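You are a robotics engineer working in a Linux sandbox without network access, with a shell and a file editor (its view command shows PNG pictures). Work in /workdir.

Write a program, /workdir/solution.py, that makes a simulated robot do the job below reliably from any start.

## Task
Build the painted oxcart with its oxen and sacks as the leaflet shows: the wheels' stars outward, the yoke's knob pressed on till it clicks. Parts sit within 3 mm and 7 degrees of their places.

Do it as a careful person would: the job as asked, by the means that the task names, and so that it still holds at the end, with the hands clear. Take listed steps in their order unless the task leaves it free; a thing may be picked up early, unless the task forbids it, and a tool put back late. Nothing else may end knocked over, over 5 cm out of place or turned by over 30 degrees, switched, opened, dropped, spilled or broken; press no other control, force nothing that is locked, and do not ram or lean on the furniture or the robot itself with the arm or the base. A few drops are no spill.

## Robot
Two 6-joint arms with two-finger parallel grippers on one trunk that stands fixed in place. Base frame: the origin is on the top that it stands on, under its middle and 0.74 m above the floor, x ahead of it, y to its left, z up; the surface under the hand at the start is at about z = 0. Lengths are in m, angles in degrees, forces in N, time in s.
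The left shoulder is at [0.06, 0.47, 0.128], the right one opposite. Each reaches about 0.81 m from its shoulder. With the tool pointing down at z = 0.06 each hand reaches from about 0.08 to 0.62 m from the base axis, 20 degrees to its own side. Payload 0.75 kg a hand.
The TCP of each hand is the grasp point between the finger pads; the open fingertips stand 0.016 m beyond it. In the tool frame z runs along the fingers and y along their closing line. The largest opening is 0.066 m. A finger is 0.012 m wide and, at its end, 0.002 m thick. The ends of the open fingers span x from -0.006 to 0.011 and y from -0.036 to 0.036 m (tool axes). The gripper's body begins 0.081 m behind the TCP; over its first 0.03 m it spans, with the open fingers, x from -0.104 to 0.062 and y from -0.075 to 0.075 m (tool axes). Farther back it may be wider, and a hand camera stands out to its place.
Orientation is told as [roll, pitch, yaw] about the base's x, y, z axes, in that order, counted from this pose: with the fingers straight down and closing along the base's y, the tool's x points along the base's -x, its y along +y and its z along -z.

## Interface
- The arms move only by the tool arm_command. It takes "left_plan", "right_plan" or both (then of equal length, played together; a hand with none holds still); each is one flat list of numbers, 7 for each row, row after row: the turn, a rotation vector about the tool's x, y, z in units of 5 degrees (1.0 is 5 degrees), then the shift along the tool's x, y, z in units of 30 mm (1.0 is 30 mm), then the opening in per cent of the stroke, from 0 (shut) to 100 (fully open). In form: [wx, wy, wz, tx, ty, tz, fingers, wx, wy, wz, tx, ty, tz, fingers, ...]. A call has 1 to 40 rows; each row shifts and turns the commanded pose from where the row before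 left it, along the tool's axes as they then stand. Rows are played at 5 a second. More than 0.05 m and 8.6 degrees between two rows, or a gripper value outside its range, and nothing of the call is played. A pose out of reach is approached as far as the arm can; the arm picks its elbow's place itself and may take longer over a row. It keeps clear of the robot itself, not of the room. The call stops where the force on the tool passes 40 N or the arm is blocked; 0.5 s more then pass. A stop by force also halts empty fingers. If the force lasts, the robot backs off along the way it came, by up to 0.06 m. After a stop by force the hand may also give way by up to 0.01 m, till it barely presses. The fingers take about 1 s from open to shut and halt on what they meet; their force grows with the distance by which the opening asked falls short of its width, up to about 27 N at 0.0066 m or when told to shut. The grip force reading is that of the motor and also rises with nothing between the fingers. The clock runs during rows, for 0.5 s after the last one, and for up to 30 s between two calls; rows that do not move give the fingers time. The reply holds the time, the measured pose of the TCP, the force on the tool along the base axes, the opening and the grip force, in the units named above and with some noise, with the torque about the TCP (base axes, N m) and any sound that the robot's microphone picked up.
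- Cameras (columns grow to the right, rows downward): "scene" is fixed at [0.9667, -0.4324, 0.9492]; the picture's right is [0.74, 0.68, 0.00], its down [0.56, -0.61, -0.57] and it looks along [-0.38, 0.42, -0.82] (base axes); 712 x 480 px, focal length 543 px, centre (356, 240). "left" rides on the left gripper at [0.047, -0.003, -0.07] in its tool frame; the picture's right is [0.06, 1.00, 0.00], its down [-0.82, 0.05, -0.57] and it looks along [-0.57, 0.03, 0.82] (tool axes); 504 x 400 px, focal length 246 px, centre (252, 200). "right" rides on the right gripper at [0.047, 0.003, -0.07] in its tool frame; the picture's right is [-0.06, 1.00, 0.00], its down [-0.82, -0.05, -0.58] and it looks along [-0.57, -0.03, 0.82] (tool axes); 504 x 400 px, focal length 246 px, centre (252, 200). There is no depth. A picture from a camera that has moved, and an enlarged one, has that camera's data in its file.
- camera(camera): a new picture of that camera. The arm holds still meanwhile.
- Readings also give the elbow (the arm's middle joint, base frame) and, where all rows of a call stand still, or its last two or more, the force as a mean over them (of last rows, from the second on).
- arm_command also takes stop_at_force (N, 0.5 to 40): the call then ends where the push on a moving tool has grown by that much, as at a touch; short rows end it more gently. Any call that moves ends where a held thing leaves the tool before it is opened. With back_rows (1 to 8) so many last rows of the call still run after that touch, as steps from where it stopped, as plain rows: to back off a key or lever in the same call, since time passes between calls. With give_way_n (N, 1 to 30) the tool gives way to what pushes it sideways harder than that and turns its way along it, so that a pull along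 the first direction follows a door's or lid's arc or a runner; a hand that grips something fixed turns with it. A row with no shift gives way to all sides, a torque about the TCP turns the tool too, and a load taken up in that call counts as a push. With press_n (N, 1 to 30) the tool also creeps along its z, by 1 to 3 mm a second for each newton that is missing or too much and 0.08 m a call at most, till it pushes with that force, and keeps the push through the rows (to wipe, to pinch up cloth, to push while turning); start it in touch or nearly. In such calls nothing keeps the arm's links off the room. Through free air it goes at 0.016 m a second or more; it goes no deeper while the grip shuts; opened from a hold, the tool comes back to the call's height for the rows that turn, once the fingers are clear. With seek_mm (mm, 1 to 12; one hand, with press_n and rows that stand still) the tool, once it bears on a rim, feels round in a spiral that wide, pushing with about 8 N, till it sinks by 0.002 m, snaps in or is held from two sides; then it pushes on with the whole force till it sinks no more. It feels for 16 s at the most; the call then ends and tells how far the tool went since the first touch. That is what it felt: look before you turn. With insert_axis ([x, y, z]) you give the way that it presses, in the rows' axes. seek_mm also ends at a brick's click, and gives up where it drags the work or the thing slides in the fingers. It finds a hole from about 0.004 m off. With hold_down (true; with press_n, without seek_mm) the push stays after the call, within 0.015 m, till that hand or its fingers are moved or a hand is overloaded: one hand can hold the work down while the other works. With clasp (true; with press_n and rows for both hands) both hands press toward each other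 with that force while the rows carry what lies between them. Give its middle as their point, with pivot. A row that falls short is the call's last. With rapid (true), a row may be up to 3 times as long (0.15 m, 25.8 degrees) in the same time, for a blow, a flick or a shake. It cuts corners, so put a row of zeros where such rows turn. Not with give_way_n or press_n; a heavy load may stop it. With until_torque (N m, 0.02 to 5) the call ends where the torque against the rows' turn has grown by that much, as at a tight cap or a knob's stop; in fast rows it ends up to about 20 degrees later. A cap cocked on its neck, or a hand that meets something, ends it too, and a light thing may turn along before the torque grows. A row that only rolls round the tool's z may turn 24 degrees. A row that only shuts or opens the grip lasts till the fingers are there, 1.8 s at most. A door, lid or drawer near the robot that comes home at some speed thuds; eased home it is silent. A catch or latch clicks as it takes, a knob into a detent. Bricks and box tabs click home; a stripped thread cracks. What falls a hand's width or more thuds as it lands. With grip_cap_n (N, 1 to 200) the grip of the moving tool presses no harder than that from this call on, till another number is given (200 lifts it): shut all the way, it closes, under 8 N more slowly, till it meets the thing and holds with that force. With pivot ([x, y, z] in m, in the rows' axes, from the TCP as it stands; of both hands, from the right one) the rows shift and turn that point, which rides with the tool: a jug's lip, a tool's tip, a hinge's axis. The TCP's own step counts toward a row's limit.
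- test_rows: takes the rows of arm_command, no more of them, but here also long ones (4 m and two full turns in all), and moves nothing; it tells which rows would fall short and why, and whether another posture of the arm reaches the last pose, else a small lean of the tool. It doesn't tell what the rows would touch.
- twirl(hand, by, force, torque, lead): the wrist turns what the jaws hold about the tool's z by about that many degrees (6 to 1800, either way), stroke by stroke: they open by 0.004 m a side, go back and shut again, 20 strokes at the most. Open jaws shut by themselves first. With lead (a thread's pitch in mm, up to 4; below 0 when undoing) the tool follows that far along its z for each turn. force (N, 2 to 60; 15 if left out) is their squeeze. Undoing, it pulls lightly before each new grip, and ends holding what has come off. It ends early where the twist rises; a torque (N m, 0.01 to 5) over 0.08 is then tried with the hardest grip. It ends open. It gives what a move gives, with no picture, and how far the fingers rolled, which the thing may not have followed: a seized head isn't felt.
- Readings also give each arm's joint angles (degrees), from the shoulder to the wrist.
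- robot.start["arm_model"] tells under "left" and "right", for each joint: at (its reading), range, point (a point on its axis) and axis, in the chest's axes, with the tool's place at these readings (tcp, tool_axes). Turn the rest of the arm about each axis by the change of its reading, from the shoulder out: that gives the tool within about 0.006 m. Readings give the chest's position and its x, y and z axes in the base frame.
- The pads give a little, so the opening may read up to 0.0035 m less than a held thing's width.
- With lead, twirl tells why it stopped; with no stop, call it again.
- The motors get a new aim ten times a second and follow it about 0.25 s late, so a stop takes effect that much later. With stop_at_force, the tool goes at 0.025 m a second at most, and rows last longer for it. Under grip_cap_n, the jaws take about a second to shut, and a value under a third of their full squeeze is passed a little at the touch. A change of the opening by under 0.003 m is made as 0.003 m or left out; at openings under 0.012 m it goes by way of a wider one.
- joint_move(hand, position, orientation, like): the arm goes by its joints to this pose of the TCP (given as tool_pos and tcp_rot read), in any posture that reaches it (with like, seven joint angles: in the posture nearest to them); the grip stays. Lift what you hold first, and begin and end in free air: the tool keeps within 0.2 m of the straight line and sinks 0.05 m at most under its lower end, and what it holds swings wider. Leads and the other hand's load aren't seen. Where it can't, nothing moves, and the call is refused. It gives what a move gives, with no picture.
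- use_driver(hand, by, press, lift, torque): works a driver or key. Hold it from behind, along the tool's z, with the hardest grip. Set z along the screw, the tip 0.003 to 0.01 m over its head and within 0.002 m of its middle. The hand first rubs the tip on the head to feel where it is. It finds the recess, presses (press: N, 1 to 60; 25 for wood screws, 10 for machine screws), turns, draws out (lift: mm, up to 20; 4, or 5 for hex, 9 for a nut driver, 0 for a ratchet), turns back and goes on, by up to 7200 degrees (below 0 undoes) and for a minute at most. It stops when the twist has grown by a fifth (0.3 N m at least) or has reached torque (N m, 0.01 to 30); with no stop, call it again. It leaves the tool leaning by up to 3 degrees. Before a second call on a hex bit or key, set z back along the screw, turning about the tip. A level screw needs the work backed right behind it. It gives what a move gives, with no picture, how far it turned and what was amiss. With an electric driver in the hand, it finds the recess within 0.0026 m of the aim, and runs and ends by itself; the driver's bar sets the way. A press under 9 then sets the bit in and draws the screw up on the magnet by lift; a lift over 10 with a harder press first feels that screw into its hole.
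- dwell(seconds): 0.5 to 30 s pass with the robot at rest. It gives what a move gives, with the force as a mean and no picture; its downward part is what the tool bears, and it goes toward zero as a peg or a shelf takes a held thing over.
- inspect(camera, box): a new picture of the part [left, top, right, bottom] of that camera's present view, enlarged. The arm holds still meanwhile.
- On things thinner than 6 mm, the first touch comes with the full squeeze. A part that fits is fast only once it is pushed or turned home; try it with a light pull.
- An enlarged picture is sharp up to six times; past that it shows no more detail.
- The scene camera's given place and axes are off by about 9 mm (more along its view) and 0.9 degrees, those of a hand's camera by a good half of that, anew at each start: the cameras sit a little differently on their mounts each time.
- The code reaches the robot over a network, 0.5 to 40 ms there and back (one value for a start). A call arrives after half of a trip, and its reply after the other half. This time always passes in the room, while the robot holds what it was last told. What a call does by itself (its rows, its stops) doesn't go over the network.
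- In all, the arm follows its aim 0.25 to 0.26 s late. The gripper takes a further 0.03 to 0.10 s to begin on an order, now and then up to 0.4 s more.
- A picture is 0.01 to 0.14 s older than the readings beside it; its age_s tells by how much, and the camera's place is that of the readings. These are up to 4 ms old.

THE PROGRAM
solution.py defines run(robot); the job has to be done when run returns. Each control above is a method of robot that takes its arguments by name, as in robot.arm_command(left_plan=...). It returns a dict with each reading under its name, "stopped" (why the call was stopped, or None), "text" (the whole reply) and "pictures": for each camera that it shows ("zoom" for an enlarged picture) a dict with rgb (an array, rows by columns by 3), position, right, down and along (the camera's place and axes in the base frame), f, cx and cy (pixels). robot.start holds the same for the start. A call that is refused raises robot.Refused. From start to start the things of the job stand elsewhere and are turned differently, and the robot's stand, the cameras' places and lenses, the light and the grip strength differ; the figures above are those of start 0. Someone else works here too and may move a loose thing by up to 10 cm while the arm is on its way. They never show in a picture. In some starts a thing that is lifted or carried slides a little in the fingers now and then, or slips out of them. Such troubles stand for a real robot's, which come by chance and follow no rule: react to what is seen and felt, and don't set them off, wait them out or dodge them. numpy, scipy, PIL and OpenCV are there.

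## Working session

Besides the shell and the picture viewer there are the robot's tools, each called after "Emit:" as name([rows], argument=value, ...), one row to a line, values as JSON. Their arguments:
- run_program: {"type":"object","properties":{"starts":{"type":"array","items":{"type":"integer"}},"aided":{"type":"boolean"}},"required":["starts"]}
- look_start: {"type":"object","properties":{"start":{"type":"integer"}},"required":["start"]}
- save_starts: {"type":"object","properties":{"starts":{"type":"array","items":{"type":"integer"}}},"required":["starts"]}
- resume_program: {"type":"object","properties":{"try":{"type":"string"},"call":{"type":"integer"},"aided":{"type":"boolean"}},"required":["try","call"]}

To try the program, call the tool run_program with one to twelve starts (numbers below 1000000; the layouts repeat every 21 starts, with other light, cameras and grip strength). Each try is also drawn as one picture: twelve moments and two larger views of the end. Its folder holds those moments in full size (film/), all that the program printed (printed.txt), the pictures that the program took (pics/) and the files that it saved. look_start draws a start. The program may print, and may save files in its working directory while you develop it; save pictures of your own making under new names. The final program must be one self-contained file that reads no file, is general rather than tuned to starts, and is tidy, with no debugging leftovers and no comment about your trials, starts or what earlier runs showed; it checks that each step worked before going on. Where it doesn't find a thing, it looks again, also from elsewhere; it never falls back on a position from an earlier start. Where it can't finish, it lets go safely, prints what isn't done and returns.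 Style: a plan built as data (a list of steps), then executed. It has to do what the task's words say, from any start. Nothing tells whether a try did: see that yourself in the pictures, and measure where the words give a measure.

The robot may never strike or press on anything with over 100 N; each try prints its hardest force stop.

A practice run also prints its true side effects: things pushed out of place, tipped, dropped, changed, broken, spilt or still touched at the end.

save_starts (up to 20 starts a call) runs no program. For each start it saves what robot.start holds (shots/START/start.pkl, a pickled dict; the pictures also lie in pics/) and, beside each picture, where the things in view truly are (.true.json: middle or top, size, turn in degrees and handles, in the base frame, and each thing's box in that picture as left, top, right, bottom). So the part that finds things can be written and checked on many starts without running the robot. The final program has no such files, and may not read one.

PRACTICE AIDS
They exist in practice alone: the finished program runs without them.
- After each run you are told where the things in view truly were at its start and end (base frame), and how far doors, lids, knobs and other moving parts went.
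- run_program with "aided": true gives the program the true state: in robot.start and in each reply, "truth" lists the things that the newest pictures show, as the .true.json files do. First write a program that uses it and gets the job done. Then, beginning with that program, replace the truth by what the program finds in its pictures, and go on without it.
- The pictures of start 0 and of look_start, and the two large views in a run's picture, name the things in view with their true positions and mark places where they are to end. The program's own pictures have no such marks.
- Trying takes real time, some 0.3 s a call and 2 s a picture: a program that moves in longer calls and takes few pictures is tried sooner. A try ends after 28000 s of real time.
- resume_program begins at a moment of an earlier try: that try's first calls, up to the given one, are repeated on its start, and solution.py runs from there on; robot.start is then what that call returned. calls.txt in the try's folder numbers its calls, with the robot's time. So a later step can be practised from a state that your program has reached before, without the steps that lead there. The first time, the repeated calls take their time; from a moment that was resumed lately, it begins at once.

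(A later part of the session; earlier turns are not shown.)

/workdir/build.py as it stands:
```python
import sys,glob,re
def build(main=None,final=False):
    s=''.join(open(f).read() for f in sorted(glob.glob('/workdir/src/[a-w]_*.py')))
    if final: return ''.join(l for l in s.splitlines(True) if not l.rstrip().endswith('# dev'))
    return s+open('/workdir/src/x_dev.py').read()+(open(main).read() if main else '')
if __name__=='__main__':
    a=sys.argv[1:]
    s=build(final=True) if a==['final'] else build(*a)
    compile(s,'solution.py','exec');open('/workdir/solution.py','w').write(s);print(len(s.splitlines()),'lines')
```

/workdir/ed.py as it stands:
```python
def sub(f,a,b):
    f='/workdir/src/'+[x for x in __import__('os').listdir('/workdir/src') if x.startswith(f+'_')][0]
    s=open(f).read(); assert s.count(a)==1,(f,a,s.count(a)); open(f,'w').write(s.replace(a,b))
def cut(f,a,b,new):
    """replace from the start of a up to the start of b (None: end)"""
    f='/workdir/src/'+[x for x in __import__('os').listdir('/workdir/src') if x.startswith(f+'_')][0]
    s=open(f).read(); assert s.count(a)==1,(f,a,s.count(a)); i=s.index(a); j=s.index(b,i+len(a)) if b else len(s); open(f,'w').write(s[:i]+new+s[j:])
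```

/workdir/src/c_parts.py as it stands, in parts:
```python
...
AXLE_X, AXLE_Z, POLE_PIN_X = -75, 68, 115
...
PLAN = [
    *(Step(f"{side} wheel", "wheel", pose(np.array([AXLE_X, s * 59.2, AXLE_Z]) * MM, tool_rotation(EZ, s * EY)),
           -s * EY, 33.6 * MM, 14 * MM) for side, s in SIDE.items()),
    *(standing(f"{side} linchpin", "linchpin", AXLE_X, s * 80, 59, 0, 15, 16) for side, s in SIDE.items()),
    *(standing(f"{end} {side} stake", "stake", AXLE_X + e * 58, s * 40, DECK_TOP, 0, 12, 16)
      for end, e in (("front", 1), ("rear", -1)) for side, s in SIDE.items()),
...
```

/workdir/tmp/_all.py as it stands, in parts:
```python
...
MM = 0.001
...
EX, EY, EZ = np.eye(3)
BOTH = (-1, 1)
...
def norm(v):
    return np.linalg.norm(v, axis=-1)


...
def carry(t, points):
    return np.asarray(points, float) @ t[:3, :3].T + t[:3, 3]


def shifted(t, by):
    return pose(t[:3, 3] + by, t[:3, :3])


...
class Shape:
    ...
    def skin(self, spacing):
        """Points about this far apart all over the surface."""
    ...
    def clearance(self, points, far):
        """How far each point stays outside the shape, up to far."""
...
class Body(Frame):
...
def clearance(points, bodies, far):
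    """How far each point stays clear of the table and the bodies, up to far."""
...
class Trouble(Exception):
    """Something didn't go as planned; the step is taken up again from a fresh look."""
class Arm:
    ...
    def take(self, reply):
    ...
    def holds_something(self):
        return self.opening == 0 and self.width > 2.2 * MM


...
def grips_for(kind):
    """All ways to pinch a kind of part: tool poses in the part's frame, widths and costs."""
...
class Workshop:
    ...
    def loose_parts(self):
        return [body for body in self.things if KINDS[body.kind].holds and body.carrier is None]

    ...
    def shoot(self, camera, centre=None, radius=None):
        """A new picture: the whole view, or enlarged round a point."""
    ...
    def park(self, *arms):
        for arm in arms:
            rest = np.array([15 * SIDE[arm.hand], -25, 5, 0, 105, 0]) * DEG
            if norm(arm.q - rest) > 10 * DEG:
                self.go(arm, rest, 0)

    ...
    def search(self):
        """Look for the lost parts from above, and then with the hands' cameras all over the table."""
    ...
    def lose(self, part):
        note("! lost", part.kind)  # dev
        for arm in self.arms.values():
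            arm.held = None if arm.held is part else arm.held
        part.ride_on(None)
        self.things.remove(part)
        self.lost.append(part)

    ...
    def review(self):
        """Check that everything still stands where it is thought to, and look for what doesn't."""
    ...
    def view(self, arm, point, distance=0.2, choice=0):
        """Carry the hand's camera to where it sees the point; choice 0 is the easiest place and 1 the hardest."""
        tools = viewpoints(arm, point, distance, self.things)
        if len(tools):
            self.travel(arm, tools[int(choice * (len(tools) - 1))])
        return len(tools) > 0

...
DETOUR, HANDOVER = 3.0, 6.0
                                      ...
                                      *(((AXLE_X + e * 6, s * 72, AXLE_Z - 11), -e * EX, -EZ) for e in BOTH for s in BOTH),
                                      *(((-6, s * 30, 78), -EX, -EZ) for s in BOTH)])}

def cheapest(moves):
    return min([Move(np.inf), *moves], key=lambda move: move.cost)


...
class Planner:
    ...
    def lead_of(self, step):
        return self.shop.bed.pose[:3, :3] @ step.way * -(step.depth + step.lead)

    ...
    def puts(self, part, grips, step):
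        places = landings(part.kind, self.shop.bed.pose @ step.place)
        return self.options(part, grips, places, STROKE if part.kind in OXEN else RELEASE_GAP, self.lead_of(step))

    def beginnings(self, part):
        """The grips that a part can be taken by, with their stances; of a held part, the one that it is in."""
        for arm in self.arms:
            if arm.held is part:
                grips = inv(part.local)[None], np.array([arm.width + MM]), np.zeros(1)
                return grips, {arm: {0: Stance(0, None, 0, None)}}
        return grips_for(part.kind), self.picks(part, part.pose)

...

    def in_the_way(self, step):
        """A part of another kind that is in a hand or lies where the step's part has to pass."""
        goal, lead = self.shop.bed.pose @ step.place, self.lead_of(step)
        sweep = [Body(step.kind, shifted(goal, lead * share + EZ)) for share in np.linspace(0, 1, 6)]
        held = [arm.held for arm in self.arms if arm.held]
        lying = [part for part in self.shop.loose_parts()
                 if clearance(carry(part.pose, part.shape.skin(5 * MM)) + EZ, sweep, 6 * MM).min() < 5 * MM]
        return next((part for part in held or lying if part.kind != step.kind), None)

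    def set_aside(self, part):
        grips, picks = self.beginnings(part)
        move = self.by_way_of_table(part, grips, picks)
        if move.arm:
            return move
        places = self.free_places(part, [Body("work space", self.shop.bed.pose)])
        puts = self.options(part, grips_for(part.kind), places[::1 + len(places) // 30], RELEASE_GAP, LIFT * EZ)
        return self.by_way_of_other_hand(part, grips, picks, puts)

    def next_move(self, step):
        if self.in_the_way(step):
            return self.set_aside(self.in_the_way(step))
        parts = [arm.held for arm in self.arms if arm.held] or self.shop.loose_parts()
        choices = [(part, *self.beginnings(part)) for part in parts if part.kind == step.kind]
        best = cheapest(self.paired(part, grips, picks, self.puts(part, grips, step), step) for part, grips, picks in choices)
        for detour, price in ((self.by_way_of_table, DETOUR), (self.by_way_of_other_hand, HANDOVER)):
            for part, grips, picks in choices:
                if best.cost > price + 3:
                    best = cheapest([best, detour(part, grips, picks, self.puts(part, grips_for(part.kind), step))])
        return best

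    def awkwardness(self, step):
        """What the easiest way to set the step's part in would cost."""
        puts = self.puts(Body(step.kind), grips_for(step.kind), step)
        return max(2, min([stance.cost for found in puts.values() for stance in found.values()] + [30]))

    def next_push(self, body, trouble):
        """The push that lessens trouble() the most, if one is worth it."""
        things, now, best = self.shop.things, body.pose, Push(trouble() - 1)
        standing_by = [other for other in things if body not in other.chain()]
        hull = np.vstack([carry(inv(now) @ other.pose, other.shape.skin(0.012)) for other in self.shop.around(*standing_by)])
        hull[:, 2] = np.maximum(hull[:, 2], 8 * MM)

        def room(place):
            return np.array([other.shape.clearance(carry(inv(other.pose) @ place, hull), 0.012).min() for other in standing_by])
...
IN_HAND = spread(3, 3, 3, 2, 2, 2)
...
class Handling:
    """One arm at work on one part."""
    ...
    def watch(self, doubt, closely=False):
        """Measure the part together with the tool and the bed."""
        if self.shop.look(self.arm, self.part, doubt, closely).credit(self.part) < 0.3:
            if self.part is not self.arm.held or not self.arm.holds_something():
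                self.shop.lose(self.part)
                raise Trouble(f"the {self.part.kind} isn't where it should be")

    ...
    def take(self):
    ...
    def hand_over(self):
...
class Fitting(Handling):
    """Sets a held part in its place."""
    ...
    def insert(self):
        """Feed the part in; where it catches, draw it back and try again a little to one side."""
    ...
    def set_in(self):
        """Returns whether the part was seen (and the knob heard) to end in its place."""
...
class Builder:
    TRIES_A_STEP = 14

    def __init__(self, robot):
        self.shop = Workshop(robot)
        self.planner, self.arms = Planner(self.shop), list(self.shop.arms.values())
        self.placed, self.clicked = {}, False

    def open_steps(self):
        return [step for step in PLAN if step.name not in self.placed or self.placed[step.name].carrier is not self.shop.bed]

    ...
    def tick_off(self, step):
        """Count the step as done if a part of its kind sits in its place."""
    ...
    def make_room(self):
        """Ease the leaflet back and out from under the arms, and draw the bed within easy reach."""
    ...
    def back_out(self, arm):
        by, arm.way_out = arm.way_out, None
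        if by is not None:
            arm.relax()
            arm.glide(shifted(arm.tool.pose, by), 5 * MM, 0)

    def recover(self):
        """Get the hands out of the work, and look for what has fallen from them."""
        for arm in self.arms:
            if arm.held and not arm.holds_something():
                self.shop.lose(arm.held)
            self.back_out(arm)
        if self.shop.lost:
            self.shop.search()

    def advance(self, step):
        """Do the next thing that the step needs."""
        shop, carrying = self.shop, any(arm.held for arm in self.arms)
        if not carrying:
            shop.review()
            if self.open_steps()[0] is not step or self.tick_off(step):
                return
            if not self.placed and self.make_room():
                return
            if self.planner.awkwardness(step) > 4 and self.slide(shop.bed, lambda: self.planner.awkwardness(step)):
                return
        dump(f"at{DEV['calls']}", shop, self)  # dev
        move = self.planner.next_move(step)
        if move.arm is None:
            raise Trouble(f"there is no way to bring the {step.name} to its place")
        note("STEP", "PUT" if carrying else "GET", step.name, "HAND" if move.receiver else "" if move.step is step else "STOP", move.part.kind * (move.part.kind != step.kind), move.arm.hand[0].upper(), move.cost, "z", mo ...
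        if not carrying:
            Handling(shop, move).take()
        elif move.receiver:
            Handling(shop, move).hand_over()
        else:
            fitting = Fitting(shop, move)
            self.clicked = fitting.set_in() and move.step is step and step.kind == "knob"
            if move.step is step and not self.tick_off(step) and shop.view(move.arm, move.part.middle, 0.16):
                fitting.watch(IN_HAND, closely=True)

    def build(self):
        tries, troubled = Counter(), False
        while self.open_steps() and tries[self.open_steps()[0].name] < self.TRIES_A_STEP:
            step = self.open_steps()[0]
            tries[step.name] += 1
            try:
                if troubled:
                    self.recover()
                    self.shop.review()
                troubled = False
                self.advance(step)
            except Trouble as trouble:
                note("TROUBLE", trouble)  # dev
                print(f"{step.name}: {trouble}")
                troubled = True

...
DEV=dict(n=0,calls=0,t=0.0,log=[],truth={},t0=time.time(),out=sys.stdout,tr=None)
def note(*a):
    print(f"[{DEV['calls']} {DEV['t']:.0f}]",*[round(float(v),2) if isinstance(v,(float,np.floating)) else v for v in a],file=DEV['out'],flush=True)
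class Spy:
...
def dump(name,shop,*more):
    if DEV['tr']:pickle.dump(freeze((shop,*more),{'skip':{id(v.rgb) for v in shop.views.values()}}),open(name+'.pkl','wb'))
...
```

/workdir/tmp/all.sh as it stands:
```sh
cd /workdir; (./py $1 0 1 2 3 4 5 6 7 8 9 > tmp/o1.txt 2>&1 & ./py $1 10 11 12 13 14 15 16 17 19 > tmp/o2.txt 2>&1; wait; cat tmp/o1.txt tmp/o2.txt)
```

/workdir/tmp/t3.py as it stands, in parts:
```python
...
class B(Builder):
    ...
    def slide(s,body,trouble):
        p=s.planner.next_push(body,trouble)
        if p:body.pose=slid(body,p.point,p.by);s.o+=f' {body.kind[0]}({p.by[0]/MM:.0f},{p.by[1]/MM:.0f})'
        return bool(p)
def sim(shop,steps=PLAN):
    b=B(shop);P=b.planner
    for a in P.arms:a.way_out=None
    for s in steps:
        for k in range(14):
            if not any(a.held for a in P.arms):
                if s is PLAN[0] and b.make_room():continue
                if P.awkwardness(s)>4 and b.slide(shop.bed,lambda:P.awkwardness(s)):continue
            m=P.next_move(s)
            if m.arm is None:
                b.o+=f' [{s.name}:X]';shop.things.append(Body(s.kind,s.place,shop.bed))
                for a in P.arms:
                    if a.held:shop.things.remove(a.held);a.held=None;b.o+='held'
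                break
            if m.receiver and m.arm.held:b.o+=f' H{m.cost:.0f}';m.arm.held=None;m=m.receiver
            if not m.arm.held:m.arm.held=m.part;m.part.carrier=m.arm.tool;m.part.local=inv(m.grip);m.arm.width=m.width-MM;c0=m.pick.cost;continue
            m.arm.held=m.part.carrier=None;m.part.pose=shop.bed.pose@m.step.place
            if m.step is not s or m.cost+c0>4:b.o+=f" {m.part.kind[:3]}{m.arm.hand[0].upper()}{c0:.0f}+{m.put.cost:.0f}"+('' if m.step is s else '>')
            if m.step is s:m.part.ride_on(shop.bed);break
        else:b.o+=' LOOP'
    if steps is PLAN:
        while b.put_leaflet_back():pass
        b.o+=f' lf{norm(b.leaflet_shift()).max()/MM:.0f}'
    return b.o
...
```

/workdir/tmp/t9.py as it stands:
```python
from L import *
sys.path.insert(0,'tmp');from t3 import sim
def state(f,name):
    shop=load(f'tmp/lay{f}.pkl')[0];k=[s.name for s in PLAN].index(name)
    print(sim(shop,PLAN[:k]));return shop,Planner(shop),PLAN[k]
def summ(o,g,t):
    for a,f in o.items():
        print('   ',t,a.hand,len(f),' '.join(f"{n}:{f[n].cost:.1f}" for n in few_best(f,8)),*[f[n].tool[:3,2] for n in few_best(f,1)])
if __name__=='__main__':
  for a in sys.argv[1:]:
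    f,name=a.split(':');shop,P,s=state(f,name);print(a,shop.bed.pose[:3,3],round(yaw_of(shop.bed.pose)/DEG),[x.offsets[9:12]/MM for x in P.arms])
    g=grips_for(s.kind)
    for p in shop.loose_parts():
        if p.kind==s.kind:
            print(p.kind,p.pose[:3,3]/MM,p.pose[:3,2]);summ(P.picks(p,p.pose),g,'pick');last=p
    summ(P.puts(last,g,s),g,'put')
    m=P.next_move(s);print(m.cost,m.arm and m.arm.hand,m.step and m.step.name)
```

```bash
cd /workdir && cat > tmp/ed1.py <<'EOF'
import sys;sys.path.insert(0,'/workdir')
from ed import *
sub('i','''*(((-6, s * 30, 78), -EX, -EZ) for s in BOTH)])}''','''*(((-6, s * 30, 78), -EX, -EZ) for s in BOTH), ((POLE_PIN_X - 5, 0, 94), EX, -EZ)])}''')
cut('i','    def in_the_way','    def set_aside','''    def in_the_way(self, step):
        """The part that is in a hand, or else those that lie where the step's part has to pass."""
        goal, lead = self.shop.bed.pose @ step.place, self.lead_of(step)
        sweep = [Body(step.kind, shifted(goal, lead * share + EZ)) for share in np.linspace(0, 1, 6)]
        return [arm.held for arm in self.arms if arm.held] or [
            part for part in self.shop.loose_parts()
            if clearance(carry(part.pose, part.shape.skin(5 * MM)) + EZ, sweep, 6 * MM).min() < 5 * MM]

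    def nearer_arm(self, part):
        return min(self.arms, key=lambda arm: norm(arm.shoulder - part.middle))

    def parts_for(self, steps):
        """The parts to choose from for the first step, so that the later ones are left parts on their side."""
        parts = [part for part in self.shop.loose_parts() if part.kind == steps[0].kind]
        goals = [(self.shop.bed.pose @ step.place)[:3, 3] for step in steps if step.kind == steps[0].kind]
        order = min(itertools.permutations(parts), key=lambda order: sum(
            norm(goal - self.nearer_arm(part).shoulder) ** 8 for goal, part in zip(goals, order)))
        return self.in_the_way(steps[0])[:1] or [part for part in parts if self.nearer_arm(part) is self.nearer_arm(order[0])]

''')
cut('i','    def next_move','        best = cheapest(self.paired','''    def next_move(self, step, parts):
        if parts[0].kind != step.kind:
            return self.set_aside(parts[0])
        choices = [(part, *self.beginnings(part)) for part in parts]
''')
cut('i','    def awkwardness','    def next_push','''    def awkwardness(self, step, part):
        """What the easiest way to set the part in would cost."""
        return max(2, min([30] + [stance.cost + HANDOVER * (arm is not self.nearer_arm(part))
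                                  for arm, found in self.puts(part, grips_for(part.kind), step).items() for stance in found.values()]))

''')
cut('k','    def advance','        if move.arm is None','''    def advance(self):
        """Do the next thing that the first open step needs."""
        shop, planner, carrying = self.shop, self.planner, any(arm.held for arm in self.arms)
        if not carrying:
            shop.review()
            if self.tick_off(self.open_steps()[0]):
                return
        step, parts = self.open_steps()[0], planner.parts_for(self.open_steps())
        if not parts:
            raise Trouble(f"no {step.kind} is to be seen")
        dump(f"at{DEV['calls']}", shop, self)  # dev
        if not carrying and parts[0].kind == step.kind:
            if not self.placed and self.make_room():
                return
            if planner.awkwardness(step, parts[0]) > 4 and self.slide(shop.bed, lambda: planner.awkwardness(step, parts[0])):
                return
        move = planner.next_move(step, parts)
''')
sub('k','self.advance(step)','self.advance()')
EOF
python3 tmp/ed1.py; python3 - <<'EOF'
s=open('/workdir/tmp/t3.py').read()
s=s.replace("            if not any(a.held for a in P.arms):","            parts=P.parts_for(PLAN[[t.name for t in PLAN].index(s.name):])\n            if not any(a.held for a in P.arms) and parts[0].kind==s.kind:")
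s=s.replace("awkwardness(s)","awkwardness(s,parts[0])").replace("next_move(s)","next_move(s,parts)")
s=s.replace("if a.held:shop.things.remove(a.held);a.held=None;b.o+='held'","if a.held:a.held=None;b.o+='held'\n                shop.things.remove(parts[0])")
open('/workdir/tmp/t3.py','w').write(s)
s=open('/workdir/tmp/t9.py').read()
s=s.replace("next_move(s)","next_move(s,P.parts_for(PLAN[[t.name for t in PLAN].index(s.name):]))")
open('/workdir/tmp/t9.py','w').write(s)
EOF
sh tmp/all.sh tmp/t3.py
```

```text
0  sacL0+2> l(-40,-2) b(-60,1) b(-25,-2) whiR4+3 lf34 27
1  l(3,-90) l(-33,-1) b(-90,3) b(-25,-3) whiR0+0> knoL1+0> l(-2,90) lf31 22
2  l(-40,-1) b(-60,3) b(-12,-1) whiR3+2 yokR3+2 lf34 12
3  H9 blaR0+0> l(-40,-3) b(-75,-2) b(-12,1) linR2+2> whiR1+0> blaR1+2> knoL3+0> lf34 44
4  l(-40,1) l(2,-40) b(-75,4) b(-12,-1) blaL2+3 l(-2,40) lf31 15
5  l(-33,-0) b(-75,7) gatR2+2 blaL2+3 lf33 12
6  l(-33,2) b(-90,-1) blaL2+0> knoL1+0> lf33 16
7  l(-40,1) l(2,-33) b(-60,2) b(-12,-1) whiR3+2 blaL1+0> yokR0+0> yokR2+2 l(-2,33) lf31 20
8  l(-1,-90) l(-40,1) b(-33,1) whiR1+0> b(-1,-50) gatL3+2 yokR3+1 l(-5,90) lf32 15
9  l(2,-60) l(-33,-1) b(-25,2) b(-40,6) sidR1+4 whiR6+4 b(-2,-33) yokR4+5 knoL3+0> knoL2+4 l(-1,60) lf28 62
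10  l(-0,-90) l(-33,0) b(-75,-5) b(-12,1) whiR2+0> blaL2+0> knoL3+1 l(1,90) lf25 17
11  l(-2,-90) l(-3,-90) l(-25,1) b(-60,-1) b(-2,-25) b(40,-3) yokR0+1> b(1,-25) b(-33,-4) [white ox:X] blaL5+2 b(-1,40) H9 l(2,90) l(3,90) lf28 55
12  l(1,-75) l(-33,0) b(-90,-2) b(-11,-49) b(-12,1) whiR1+0> knoL2+1> l(0,75) lf27 27
13  l(-9,-90) l(-40,3) l(0,-25) b(-47,16) b(-19,-57) b(-33,4) linL2+2 staR2+2 staL2+2 sidR2+2 b(3,90) gatL3+3 b(-2,-50) whiR3+3 blaL4+1 l(-0,90) lf40 27
14  l(-40,2) l(1,-40) b(-59,-13) b(-8,39) gatL2+2 blaL1+5 knoL0+0> l(-1,40) lf31 25
15  l(-33,-1) b(-60,6) whiR5+1 yokR2+4 knoL2+0> lf32 20
16  l(-40,-5) l(3,-60) b(-90,0) b(-12,-2) whiR1+0> blaL2+2 b(4,-33) yokR4+2 knoL2+3 l(-3,60) lf29 21
17  l(-40,-1) b(-60,-3) b(-12,1) lf34 12
19  l(-49,-9) l(4,-50) b(-89,11) b(1,-40) whiR5+3 blaL1+0> yokR3+2 knoL1+0> l(-3,50) lf32 35
```

```bash
cd /workdir && cat > tmp/ed1.py <<'EOF'
import sys;sys.path.insert(0,'/workdir')
from ed import *
sub('k','''    TRIES_A_STEP = 14
''','''    TRIES = 20
''')
sub('k','self.placed, self.clicked = {}, False','self.placed, self.clicked, self.troubled = {}, False, False')
cut('k','    def recover',None,'''    def recover(self):
        """Get the hands out of the work, and look for what has fallen from them."""
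        for arm in self.arms:
            if arm.held and not arm.holds_something():
                self.shop.lose(arm.held)
            self.back_out(arm)
        if self.shop.lost:
            self.shop.search()
        self.shop.review()

    def carry_out(self, move, step=None):
        """Take the move's part, or give it up if it is in the hand."""
        if move.arm is None:
            raise Trouble("there is no way to move the part")
        note("STEP", "PUT" if move.arm.held else "GET", step and step.name, "HAND" if move.receiver else "" if move.step is step else "STOP " + move.part.kind, move.arm.hand[0].upper(), move.cost, "z", move.put.tool[:3, 2], "x", move.put.tool[:3, 0])  # dev
        if not move.arm.held:
            Handling(self.shop, move).take()
        elif move.receiver:
            Handling(self.shop, move).hand_over()
        else:
            fitting = Fitting(self.shop, move)
            self.clicked = fitting.set_in() and move.step is step and step.kind == "knob"
            if move.step is step and not self.tick_off(step) and self.shop.view(move.arm, move.part.middle, 0.16):
                fitting.watch(IN_HAND, closely=True)
        return True

    def advance(self, step):
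        """Do the next thing that the step needs; returns whether there was one."""
        shop, planner, carrying = self.shop, self.planner, any(arm.held for arm in self.arms)
        if not carrying and self.open_steps()[:1] == [step]:
            shop.review()
            self.tick_off(step)
        if self.open_steps()[:1] != [step]:
            return False
        parts = planner.parts_for(self.open_steps())
        if not parts:
            raise Trouble(f"no {step.kind} is to be seen")
        dump(f"at{DEV['calls']}", shop, self)  # dev
        if not carrying and parts[0].kind == step.kind:
            if not self.placed and self.make_room():
                return True
            if planner.awkwardness(step, parts[0]) > 4 and self.slide(shop.bed, lambda: planner.awkwardness(step, parts[0])):
                return True
        return self.carry_out(planner.next_move(step, parts), step)

    def empty_hands(self):
        return any(self.carry_out(self.planner.set_aside(arm.held)) for arm in self.arms if arm.held)

    def stand_back(self):
        self.shop.park(*self.arms)
        self.shop.review()

    def keep_at(self, name, action, *arguments):
        """Repeat an action till it has nothing more to do, recovering from troubles; returns whether it got there."""
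        for _ in range(self.TRIES):
            try:
                if self.troubled:
                    self.recover()
                self.troubled = False
                if not action(*arguments):
                    return True
            except (Trouble, self.shop.robot.Refused) as trouble:
                note("TROUBLE", trouble)  # dev
                if DEV["tr"]: self.troubled = True; DEV["troubles"] = DEV.get("troubles", 0) + 1; assert DEV["troubles"] < 12; continue  # dev
                print(f"{name}: {trouble}")
                self.troubled = True
        return False

    def build(self):
        """Work through the plan; a step whose part has left its place is taken up again."""
        for _ in range(2 * len(PLAN)):
            if not self.open_steps():
                self.keep_at("last check", self.stand_back)
            steps = self.open_steps()
            if not steps or not self.keep_at(steps[0].name, self.advance, steps[0]):
                return


def run(robot):
    builder = Builder(robot)
    if builder.keep_at("looking round", builder.shop.prepare):
        builder.build()
        builder.keep_at("letting go", builder.empty_hands)
        if not builder.keep_at("leaflet", builder.put_leaflet_back):
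            print("Not done: the leaflet isn't back in its place.")
        builder.keep_at("standing back", builder.stand_back)
    undone = [step.name for step in builder.open_steps()]
    print(f"Not done: {', '.join(undone)}." if undone else "The oxcart is built.")
''')
EOF
python3 tmp/ed1.py; cat > tmp/e9.py <<'EOF'

_run=run
def run(robot):
    import traceback
    robot=Spy(robot);made=[];init=Builder.__init__
    Builder.__init__=lambda s,r:(made.append(s),init(s,r))[1]
    try:_run(robot)
    except Exception: note('! crash',traceback.format_exc());print(traceback.format_exc()[-300:])
    shop=made[0].shop;dump('end',shop,shop.shoot('scene',shop.bed.middle,.16),DEV['truth']);note('end',time.time()-DEV['t0'])
EOF
python3 build.py tmp/e9.py
```

```text
2102 lines
```

Emit:
run_program(starts=[1,4,5,7,10,17], aided=true)

```text
start 1: the program ran to its end; ended at 971 s after 1066 calls; force stops 0; side effects: cart side0 is still touched; picture: runs/015_start1/film.png
truly, at the start (base frame, m): oxcart bed middle [0.512, -0.006, 0.056], turned 88.0 degrees; oxcart wheel middle [0.417, -0.414, 0.061], turned -92.0 degrees; linchpin middle [0.434, -0.284, 0.025], turned 4.0 degrees; grooved stake middle [0.523, -0.353, 0.045], turned 89.0 degrees; grooved stake middle [0.524, -0.293, 0.045], turned 89.0 degrees; cart side middle [0.418, -0.341, 0.034], turned 179.0 degrees; cart gate middle [0.38, -0.24, 0.04], turned 89.0 degrees; toy coffee sack middle [0.456, -0.217, 0.044], turned -159.0 degrees; white ox middle [0.597, -0.219, 0.05], turned -57.0 degrees; oxcart wheel middle [0.422, 0.402, 0.061], turned -87.0 degrees; linchpin middle [0.485, 0.446, 0.015], turned -55.0 degrees; grooved stake middle [0.53, 0.342, 0.045], turned 92.0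 degrees; grooved stake middle [0.532, 0.282, 0.045], turned 92.0 degrees; cart side middle [0.425, 0.328, 0.034], turned -178.0 degrees; cart gate middle [0.389, 0.227, 0.04], turned 92.0 degrees; toy coffee sack middle [0.476, 0.266, 0.044], turned 65.0 degrees
truly, at the end (base frame, m): oxcart bed middle [0.411, 0.0, 0.056], turned 92.0 degrees; oxcart wheel middle [0.338, -0.065, 0.068], turned -178.0 degrees; grooved stake middle [0.395, -0.04, 0.112], turned -179.0 degrees; grooved stake middle [0.279, -0.044, 0.112], turned -179.0 degrees; cart side middle [0.444, 0.03, 0.283], turned 20.0 degrees; cart gate middle [0.38, -0.241, 0.04], turned 89.0 degrees; toy coffee sack middle [0.456, -0.217, 0.044], turned -159.0 degrees; white ox middle [0.597, -0.219, 0.05], turned -57.0 degrees; oxcart wheel middle [0.334, 0.062, 0.068], turned 2.0 degrees; linchpin middle [0.334, 0.078, 0.074], turned -143.0 degrees; grooved stake middle [0.393, 0.04, 0.112], turned 2.0 degrees; grooved stake middle [0.277, 0.036, 0.112], turned 1.0 degrees; cart side middle [0.336, 0.038, 0.116], turned -178.0 degrees; cart gate middle [0.389, 0.227, 0.04], turned 92.0 degrees; toy coffee sack middle [0.476, 0.266, 0.044], turned 65.0 degrees; black ox middle [0.629, 0.397, 0.05], turned 100.0 degrees
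le "solution.py", line 2010, in keep_at
    if DEV["tr"]: self.troubled = True; DEV["troubles"] = DEV.get("troubles", 0) + 1; assert DEV["troubles"] < 12; continue  # dev
                                                                                             ^^^^^^^^^^^^^^^^^^^^
AssertionError

start 4: the program ran to its end; ended at 1660 s after 1693 calls; force stops 2, the hardest at 40 N; side effects: cart knob is still touched; picture: runs/015_start4/film.png
truly, at the start (base frame, m): oxcart bed middle [0.476, 0.036, 0.056], turned 87.0 degrees; oxcart wheel middle [0.399, -0.365, 0.061], turned -88.0 degrees; linchpin middle [0.337, -0.318, 0.025], turned -94.0 degrees; grooved stake middle [0.5, -0.296, 0.045], turned 93.0 degrees; grooved stake middle [0.497, -0.236, 0.045], turned 93.0 degrees; cart side middle [0.395, -0.291, 0.034], turned -177.0 degrees; cart gate middle [0.35, -0.194, 0.04], turned 93.0 degrees; toy coffee sack middle [0.436, -0.209, 0.044], turned 37.0 degrees; white ox middle [0.573, -0.159, 0.05], turned -169.0 degrees; oxcart wheel middle [0.408, 0.457, 0.061], turned -83.0 degrees; linchpin middle [0.635, 0.279, 0.025], turned -167.0 degrees; grooved stake middle [0.521, 0.407, 0.045], turned 97.0 degrees; grooved stake middle [0.528, 0.348, 0.045], turned 97.0 degrees; cart side middle [0.418, 0.384, 0.034], turned -173.0 degrees; cart gate middle [0.39, 0.28, 0.04], turned 97.0 degrees; toy coffee sack middle [0.464, 0.317, 0.044], turned 94.0 degrees
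truly, at the end (base frame, m): oxcart bed middle [0.418, 0.009, 0.056], turned 85.0 degrees; oxcart wheel middle [0.338, -0.048, 0.068], turned -5.0 degrees; linchpin middle [0.337, -0.064, 0.074], turned -70.0 degrees; grooved stake middle [0.398, -0.029, 0.112], turned 175.0 degrees; grooved stake middle [0.282, -0.02, 0.112], turned 176.0 degrees; cart side middle [0.34, -0.024, 0.116], turned -5.0 degrees; cart gate middle [0.285, 0.021, 0.122], turned 86.0 degrees; toy coffee sack middle [0.316, 0.019, 0.126], turned 32.0 degrees; white ox middle [0.502, -0.038, 0.057], turned 85.0 degrees; oxcart wheel middle [0.349, 0.079, 0.069], turned -5.0 degrees; grooved stake middle [0.404, 0.05, 0.112], turned -5.0 degrees; grooved stake middle [0.289, 0.06, 0.112], turned -5.0 degrees; cart side middle [0.346, 0.055, 0.116], turned 175.0 degrees; cart gate middle [0.401, 0.011, 0.122], turned 86.0 degrees; toy coffee sack middle [0.371, 0.013, 0.126], turned 77.0 degrees; black ox middle [0.509, 0.041, 0.057], turned 85.0 degrees
le "solution.py", line 2010, in keep_at
    if DEV["tr"]: self.troubled = True; DEV["troubles"] = DEV.get("troubles", 0) + 1; assert DEV["troubles"] < 12; continue  # dev
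                                                                                             ^^^^^^^^^^^^^^^^^^^^
AssertionError

start 5: the program ran to its end; ended at 883 s after 901 calls; force stops 0; side effects: cart gate1 is still touched; picture: runs/015_start5/film.png
truly, at the start (base frame, m): oxcart bed middle [0.478, 0.02, 0.056], turned -96.0 degrees; oxcart wheel middle [0.351, -0.388, 0.061], turned -101.0 degrees; linchpin middle [0.436, -0.377, 0.025], turned 76.0 degrees; grooved stake middle [0.464, -0.341, 0.045], turned 81.0 degrees; grooved stake middle [0.474, -0.282, 0.045], turned 81.0 degrees; cart side middle [0.362, -0.315, 0.034], turned 171.0 degrees; cart gate middle [0.338, -0.21, 0.04], turned 81.0 degrees; toy coffee sack middle [0.425, -0.209, 0.044], turned 131.0 degrees; white ox middle [0.529, -0.181, 0.05], turned -158.0 degrees; oxcart wheel middle [0.415, 0.409, 0.061], turned -90.0 degrees; linchpin middle [0.602, 0.414, 0.025], turned 118.0 degrees; grooved stake middle [0.52, 0.345, 0.045], turned 90.0 degrees; grooved stake middle [0.52, 0.285, 0.045], turned 90.0 degrees; cart side middle [0.415, 0.335, 0.034], turned -180.0 degrees; cart gate middle [0.375, 0.235, 0.04], turned 90.0 degrees; toy coffee sack middle [0.499, 0.185, 0.044], turned 67.0 degrees
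truly, at the end (base frame, m): oxcart bed middle [0.409, 0.025, 0.056], turned -88.0 degrees; oxcart wheel middle [0.486, -0.037, 0.069], turned -178.0 degrees; grooved stake middle [0.543, -0.012, 0.112], turned -87.0 degrees; grooved stake middle [0.427, -0.015, 0.112], turned -177.0 degrees; cart side middle [0.485, -0.013, 0.116], turned 1.0 degrees; cart gate middle [0.426, 0.025, 0.122], turned -89.0 degrees; toy coffee sack middle [0.424, -0.209, 0.044], turned 130.0 degrees; white ox middle [0.527, -0.182, 0.05], turned -158.0 degrees; oxcart wheel middle [0.482, 0.091, 0.068], turned 2.0 degrees; linchpin middle [0.482, 0.107, 0.074], turned 32.0 degrees; grooved stake middle [0.425, 0.065, 0.112], turned 2.0 degrees; grooved stake middle [0.541, 0.068, 0.112], turned 92.0 degrees; cart side middle [0.483, 0.066, 0.116], turned 1.0 degrees; cart gate middle [0.447, -0.016, 0.257], turned 109.0 degrees; toy coffee sack middle [0.501, 0.186, 0.044], turned 70.0 degrees; black ox middle [0.631, 0.298, 0.05], turned 32.0 degrees
le "solution.py", line 2010, in keep_at
    if DEV["tr"]: self.troubled = True; DEV["troubles"] = DEV.get("troubles", 0) + 1; assert DEV["troubles"] < 12; continue  # dev
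                                                                                             ^^^^^^^^^^^^^^^^^^^^
AssertionError

start 7: the program ran to its end; ended at 1867 s after 1898 calls; force stops 0; side effects: cart ox1 on the floor; picture: runs/015_start7/film.png
truly, at the start (base frame, m): oxcart bed middle [0.489, 0.018, 0.056], turned 88.0 degrees; oxcart wheel middle [0.411, -0.419, 0.061], turned -87.0 degrees; linchpin middle [0.543, -0.338, 0.025], turned 61.0 degrees; grooved stake middle [0.512, -0.349, 0.045], turned 93.0 degrees; grooved stake middle [0.509, -0.29, 0.045], turned 93.0 degrees; cart side middle [0.407, -0.345, 0.034], turned -177.0 degrees; cart gate middle [0.361, -0.248, 0.04], turned 93.0 degrees; toy coffee sack middle [0.427, -0.207, 0.044], turned -43.0 degrees; white ox middle [0.609, -0.178, 0.05], turned -166.0 degrees; oxcart wheel middle [0.407, 0.387, 0.061], turned -85.0 degrees; linchpin middle [0.612, 0.387, 0.025], turned -145.0 degrees; grooved stake middle [0.519, 0.337, 0.045], turned 97.0 degrees; grooved stake middle [0.526, 0.278, 0.045], turned 97.0 degrees; cart side middle [0.416, 0.314, 0.034], turned -173.0 degrees; cart gate middle [0.389, 0.21, 0.04], turned 97.0 degrees; toy coffee sack middle [0.626, 0.292, 0.044], turned 18.0 degrees
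truly, at the end (base frame, m): oxcart bed middle [0.419, 0.018, 0.056], turned 92.0 degrees; oxcart wheel middle [0.347, -0.049, 0.068], turned -178.0 degrees; grooved stake middle [0.404, -0.023, 0.112], turned -178.0 degrees; grooved stake middle [0.288, -0.027, 0.112], turned -178.0 degrees; cart side middle [0.346, -0.025, 0.116], turned -178.0 degrees; cart gate middle [0.286, 0.012, 0.122], turned 92.0 degrees; toy coffee sack middle [0.318, 0.014, 0.126], turned -14.0 degrees; white ox middle [0.509, -0.018, 0.057], turned 92.0 degrees; oxcart wheel middle [0.342, 0.079, 0.069], turned 2.0 degrees; grooved stake middle [0.4, 0.057, 0.112], turned 2.0 degrees; grooved stake middle [0.285, 0.053, 0.112], turned 3.0 degrees; cart side middle [0.342, 0.054, 0.116], turned -178.0 degrees; cart gate middle [0.402, 0.017, 0.122], turned 92.0 degrees; toy coffee sack middle [0.372, 0.017, 0.126], turned -12.0 degrees; ox yoke middle [0.583, -0.416, 0.019], turned -19.0 degrees; yoke knob middle [0.493, 0.371, 0.019], turned 127.0 degrees
le "solution.py", line 2010, in keep_at
    if DEV["tr"]: self.troubled = True; DEV["troubles"] = DEV.get("troubles", 0) + 1; assert DEV["troubles"] < 12; continue  # dev
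                                                                                             ^^^^^^^^^^^^^^^^^^^^
AssertionError

start 10: the program ran to its end; ended at 348 s after 360 calls; force stops 0; side effects: none; picture: runs/015_start10/film.png
truly, at the start (base frame, m): oxcart bed middle [0.498, -0.014, 0.056], turned 93.0 degrees; oxcart wheel middle [0.39, -0.385, 0.061], turned -99.0 degrees; linchpin middle [0.477, -0.283, 0.025], turned 109.0 degrees; grooved stake middle [0.503, -0.339, 0.045], turned 81.0 degrees; grooved stake middle [0.513, -0.279, 0.045], turned 81.0 degrees; cart side middle [0.401, -0.313, 0.034], turned 171.0 degrees; cart gate middle [0.377, -0.208, 0.04], turned 81.0 degrees; toy coffee sack middle [0.491, -0.165, 0.044], turned 16.0 degrees; white ox middle [0.609, -0.204, 0.05], turned -134.0 degrees; oxcart wheel middle [0.41, 0.383, 0.061], turned -91.0 degrees; linchpin middle [0.58, 0.414, 0.025], turned -127.0 degrees; grooved stake middle [0.517, 0.322, 0.045], turned 91.0 degrees; grooved stake middle [0.518, 0.262, 0.045], turned 91.0 degrees; cart side middle [0.412, 0.31, 0.034], turned -179.0 degrees; cart gate middle [0.374, 0.209, 0.04], turned 91.0 degrees; toy coffee sack middle [0.638, 0.381, 0.044], turned 4.0 degrees
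truly, at the end (base frame, m): oxcart bed middle [0.498, -0.014, 0.056], turned 93.0 degrees; oxcart wheel middle [0.39, -0.385, 0.061], turned -99.0 degrees; linchpin middle [0.477, -0.283, 0.025], turned 109.0 degrees; grooved stake middle [0.503, -0.339, 0.045], turned 81.0 degrees; grooved stake middle [0.513, -0.279, 0.045], turned 81.0 degrees; cart side middle [0.401, -0.313, 0.034], turned 171.0 degrees; cart gate middle [0.377, -0.208, 0.04], turned 81.0 degrees; toy coffee sack middle [0.491, -0.165, 0.044], turned 16.0 degrees; white ox middle [0.609, -0.204, 0.05], turned -134.0 degrees; oxcart wheel middle [0.41, 0.383, 0.061], turned -91.0 degrees; linchpin middle [0.58, 0.414, 0.025], turned -127.0 degrees; grooved stake middle [0.517, 0.322, 0.045], turned 91.0 degrees; grooved stake middle [0.518, 0.262, 0.045], turned 91.0 degrees; cart side middle [0.412, 0.31, 0.034], turned -179.0 degrees; cart gate middle [0.374, 0.209, 0.04], turned 91.0 degrees; toy coffee sack middle [0.638, 0.381, 0.044], turned 4.0 degrees
Not done: left wheel, right wheel, left linchpin, right linchpin, front left stake, front right stake, rear left stake, rear right stake, left side, right side, front gate, rear gate, front sack, rear sack, white ox, black ox, yoke, knob.

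start 17: the program ran to its end; ended at 1272 s after 1319 calls; force stops 0; side effects: cart knob is still touched; picture: runs/015_start17/film.png
truly, at the start (base frame, m): oxcart bed middle [0.503, 0.015, 0.056], turned 93.0 degrees; oxcart wheel middle [0.415, -0.409, 0.061], turned -92.0 degrees; linchpin middle [0.328, -0.315, 0.015], turned 62.0 degrees; grooved stake middle [0.52, -0.345, 0.045], turned 90.0 degrees; grooved stake middle [0.52, -0.285, 0.045], turned 90.0 degrees; cart side middle [0.415, -0.335, 0.034], turned -180.0 degrees; cart gate middle [0.375, -0.235, 0.04], turned 90.0 degrees; toy coffee sack middle [0.431, -0.271, 0.044], turned -161.0 degrees; white ox middle [0.613, -0.242, 0.05], turned 134.0 degrees; oxcart wheel middle [0.422, 0.415, 0.061], turned -90.0 degrees; linchpin middle [0.518, 0.38, 0.025], turned 91.0 degrees; grooved stake middle [0.526, 0.349, 0.045], turned 89.0 degrees; grooved stake middle [0.524, 0.289, 0.045], turned 89.0 degrees; cart side middle [0.42, 0.342, 0.034], turned 179.0 degrees; cart gate middle [0.378, 0.243, 0.04], turned 89.0 degrees; toy coffee sack middle [0.467, 0.175, 0.044], turned -109.0 degrees
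truly, at the end (base frame, m): oxcart bed middle [0.442, 0.011, 0.056], turned 86.0 degrees; oxcart wheel middle [0.363, -0.049, 0.068], turned 176.0 degrees; grooved stake middle [0.422, -0.028, 0.112], turned 176.0 degrees; grooved stake middle [0.306, -0.021, 0.112], turned 177.0 degrees; cart side middle [0.365, -0.024, 0.116], turned -3.0 degrees; cart gate middle [0.425, 0.011, 0.122], turned 86.0 degrees; toy coffee sack middle [0.395, 0.015, 0.126], turned -115.0 degrees; white ox middle [0.527, -0.035, 0.057], turned 87.0 degrees; oxcart wheel middle [0.371, 0.079, 0.068], turned 176.0 degrees; linchpin middle [0.371, 0.095, 0.074], turned 37.0 degrees; grooved stake middle [0.427, 0.052, 0.112], turned 88.0 degrees; grooved stake middle [0.311, 0.059, 0.112], turned -4.0 degrees; cart side middle [0.37, 0.055, 0.116], turned 176.0 degrees; cart gate middle [0.309, 0.018, 0.122], turned 87.0 degrees; toy coffee sack middle [0.34, 0.017, 0.126], turned -115.0 degrees; black ox middle [0.532, 0.045, 0.057], turned 86.0 degrees
le "solution.py", line 2010, in keep_at
    if DEV["tr"]: self.troubled = True; DEV["troubles"] = DEV.get("troubles", 0) + 1; assert DEV["troubles"] < 12; continue  # dev
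                                                                                             ^^^^^^^^^^^^^^^^^^^^
AssertionError
```

```bash
cd /workdir && wc -l src/*.py
```

```text
   173 src/a_geom.py
   171 src/b_shape.py
   170 src/c_parts.py
   177 src/d_see.py
   149 src/e_find.py
   162 src/f_arm.py
   166 src/g_plan.py
   269 src/h_shop.py
   237 src/i_move.py
   189 src/j_work.py
   171 src/k_run.py
    59 src/x_dev.py
  2093 total
```

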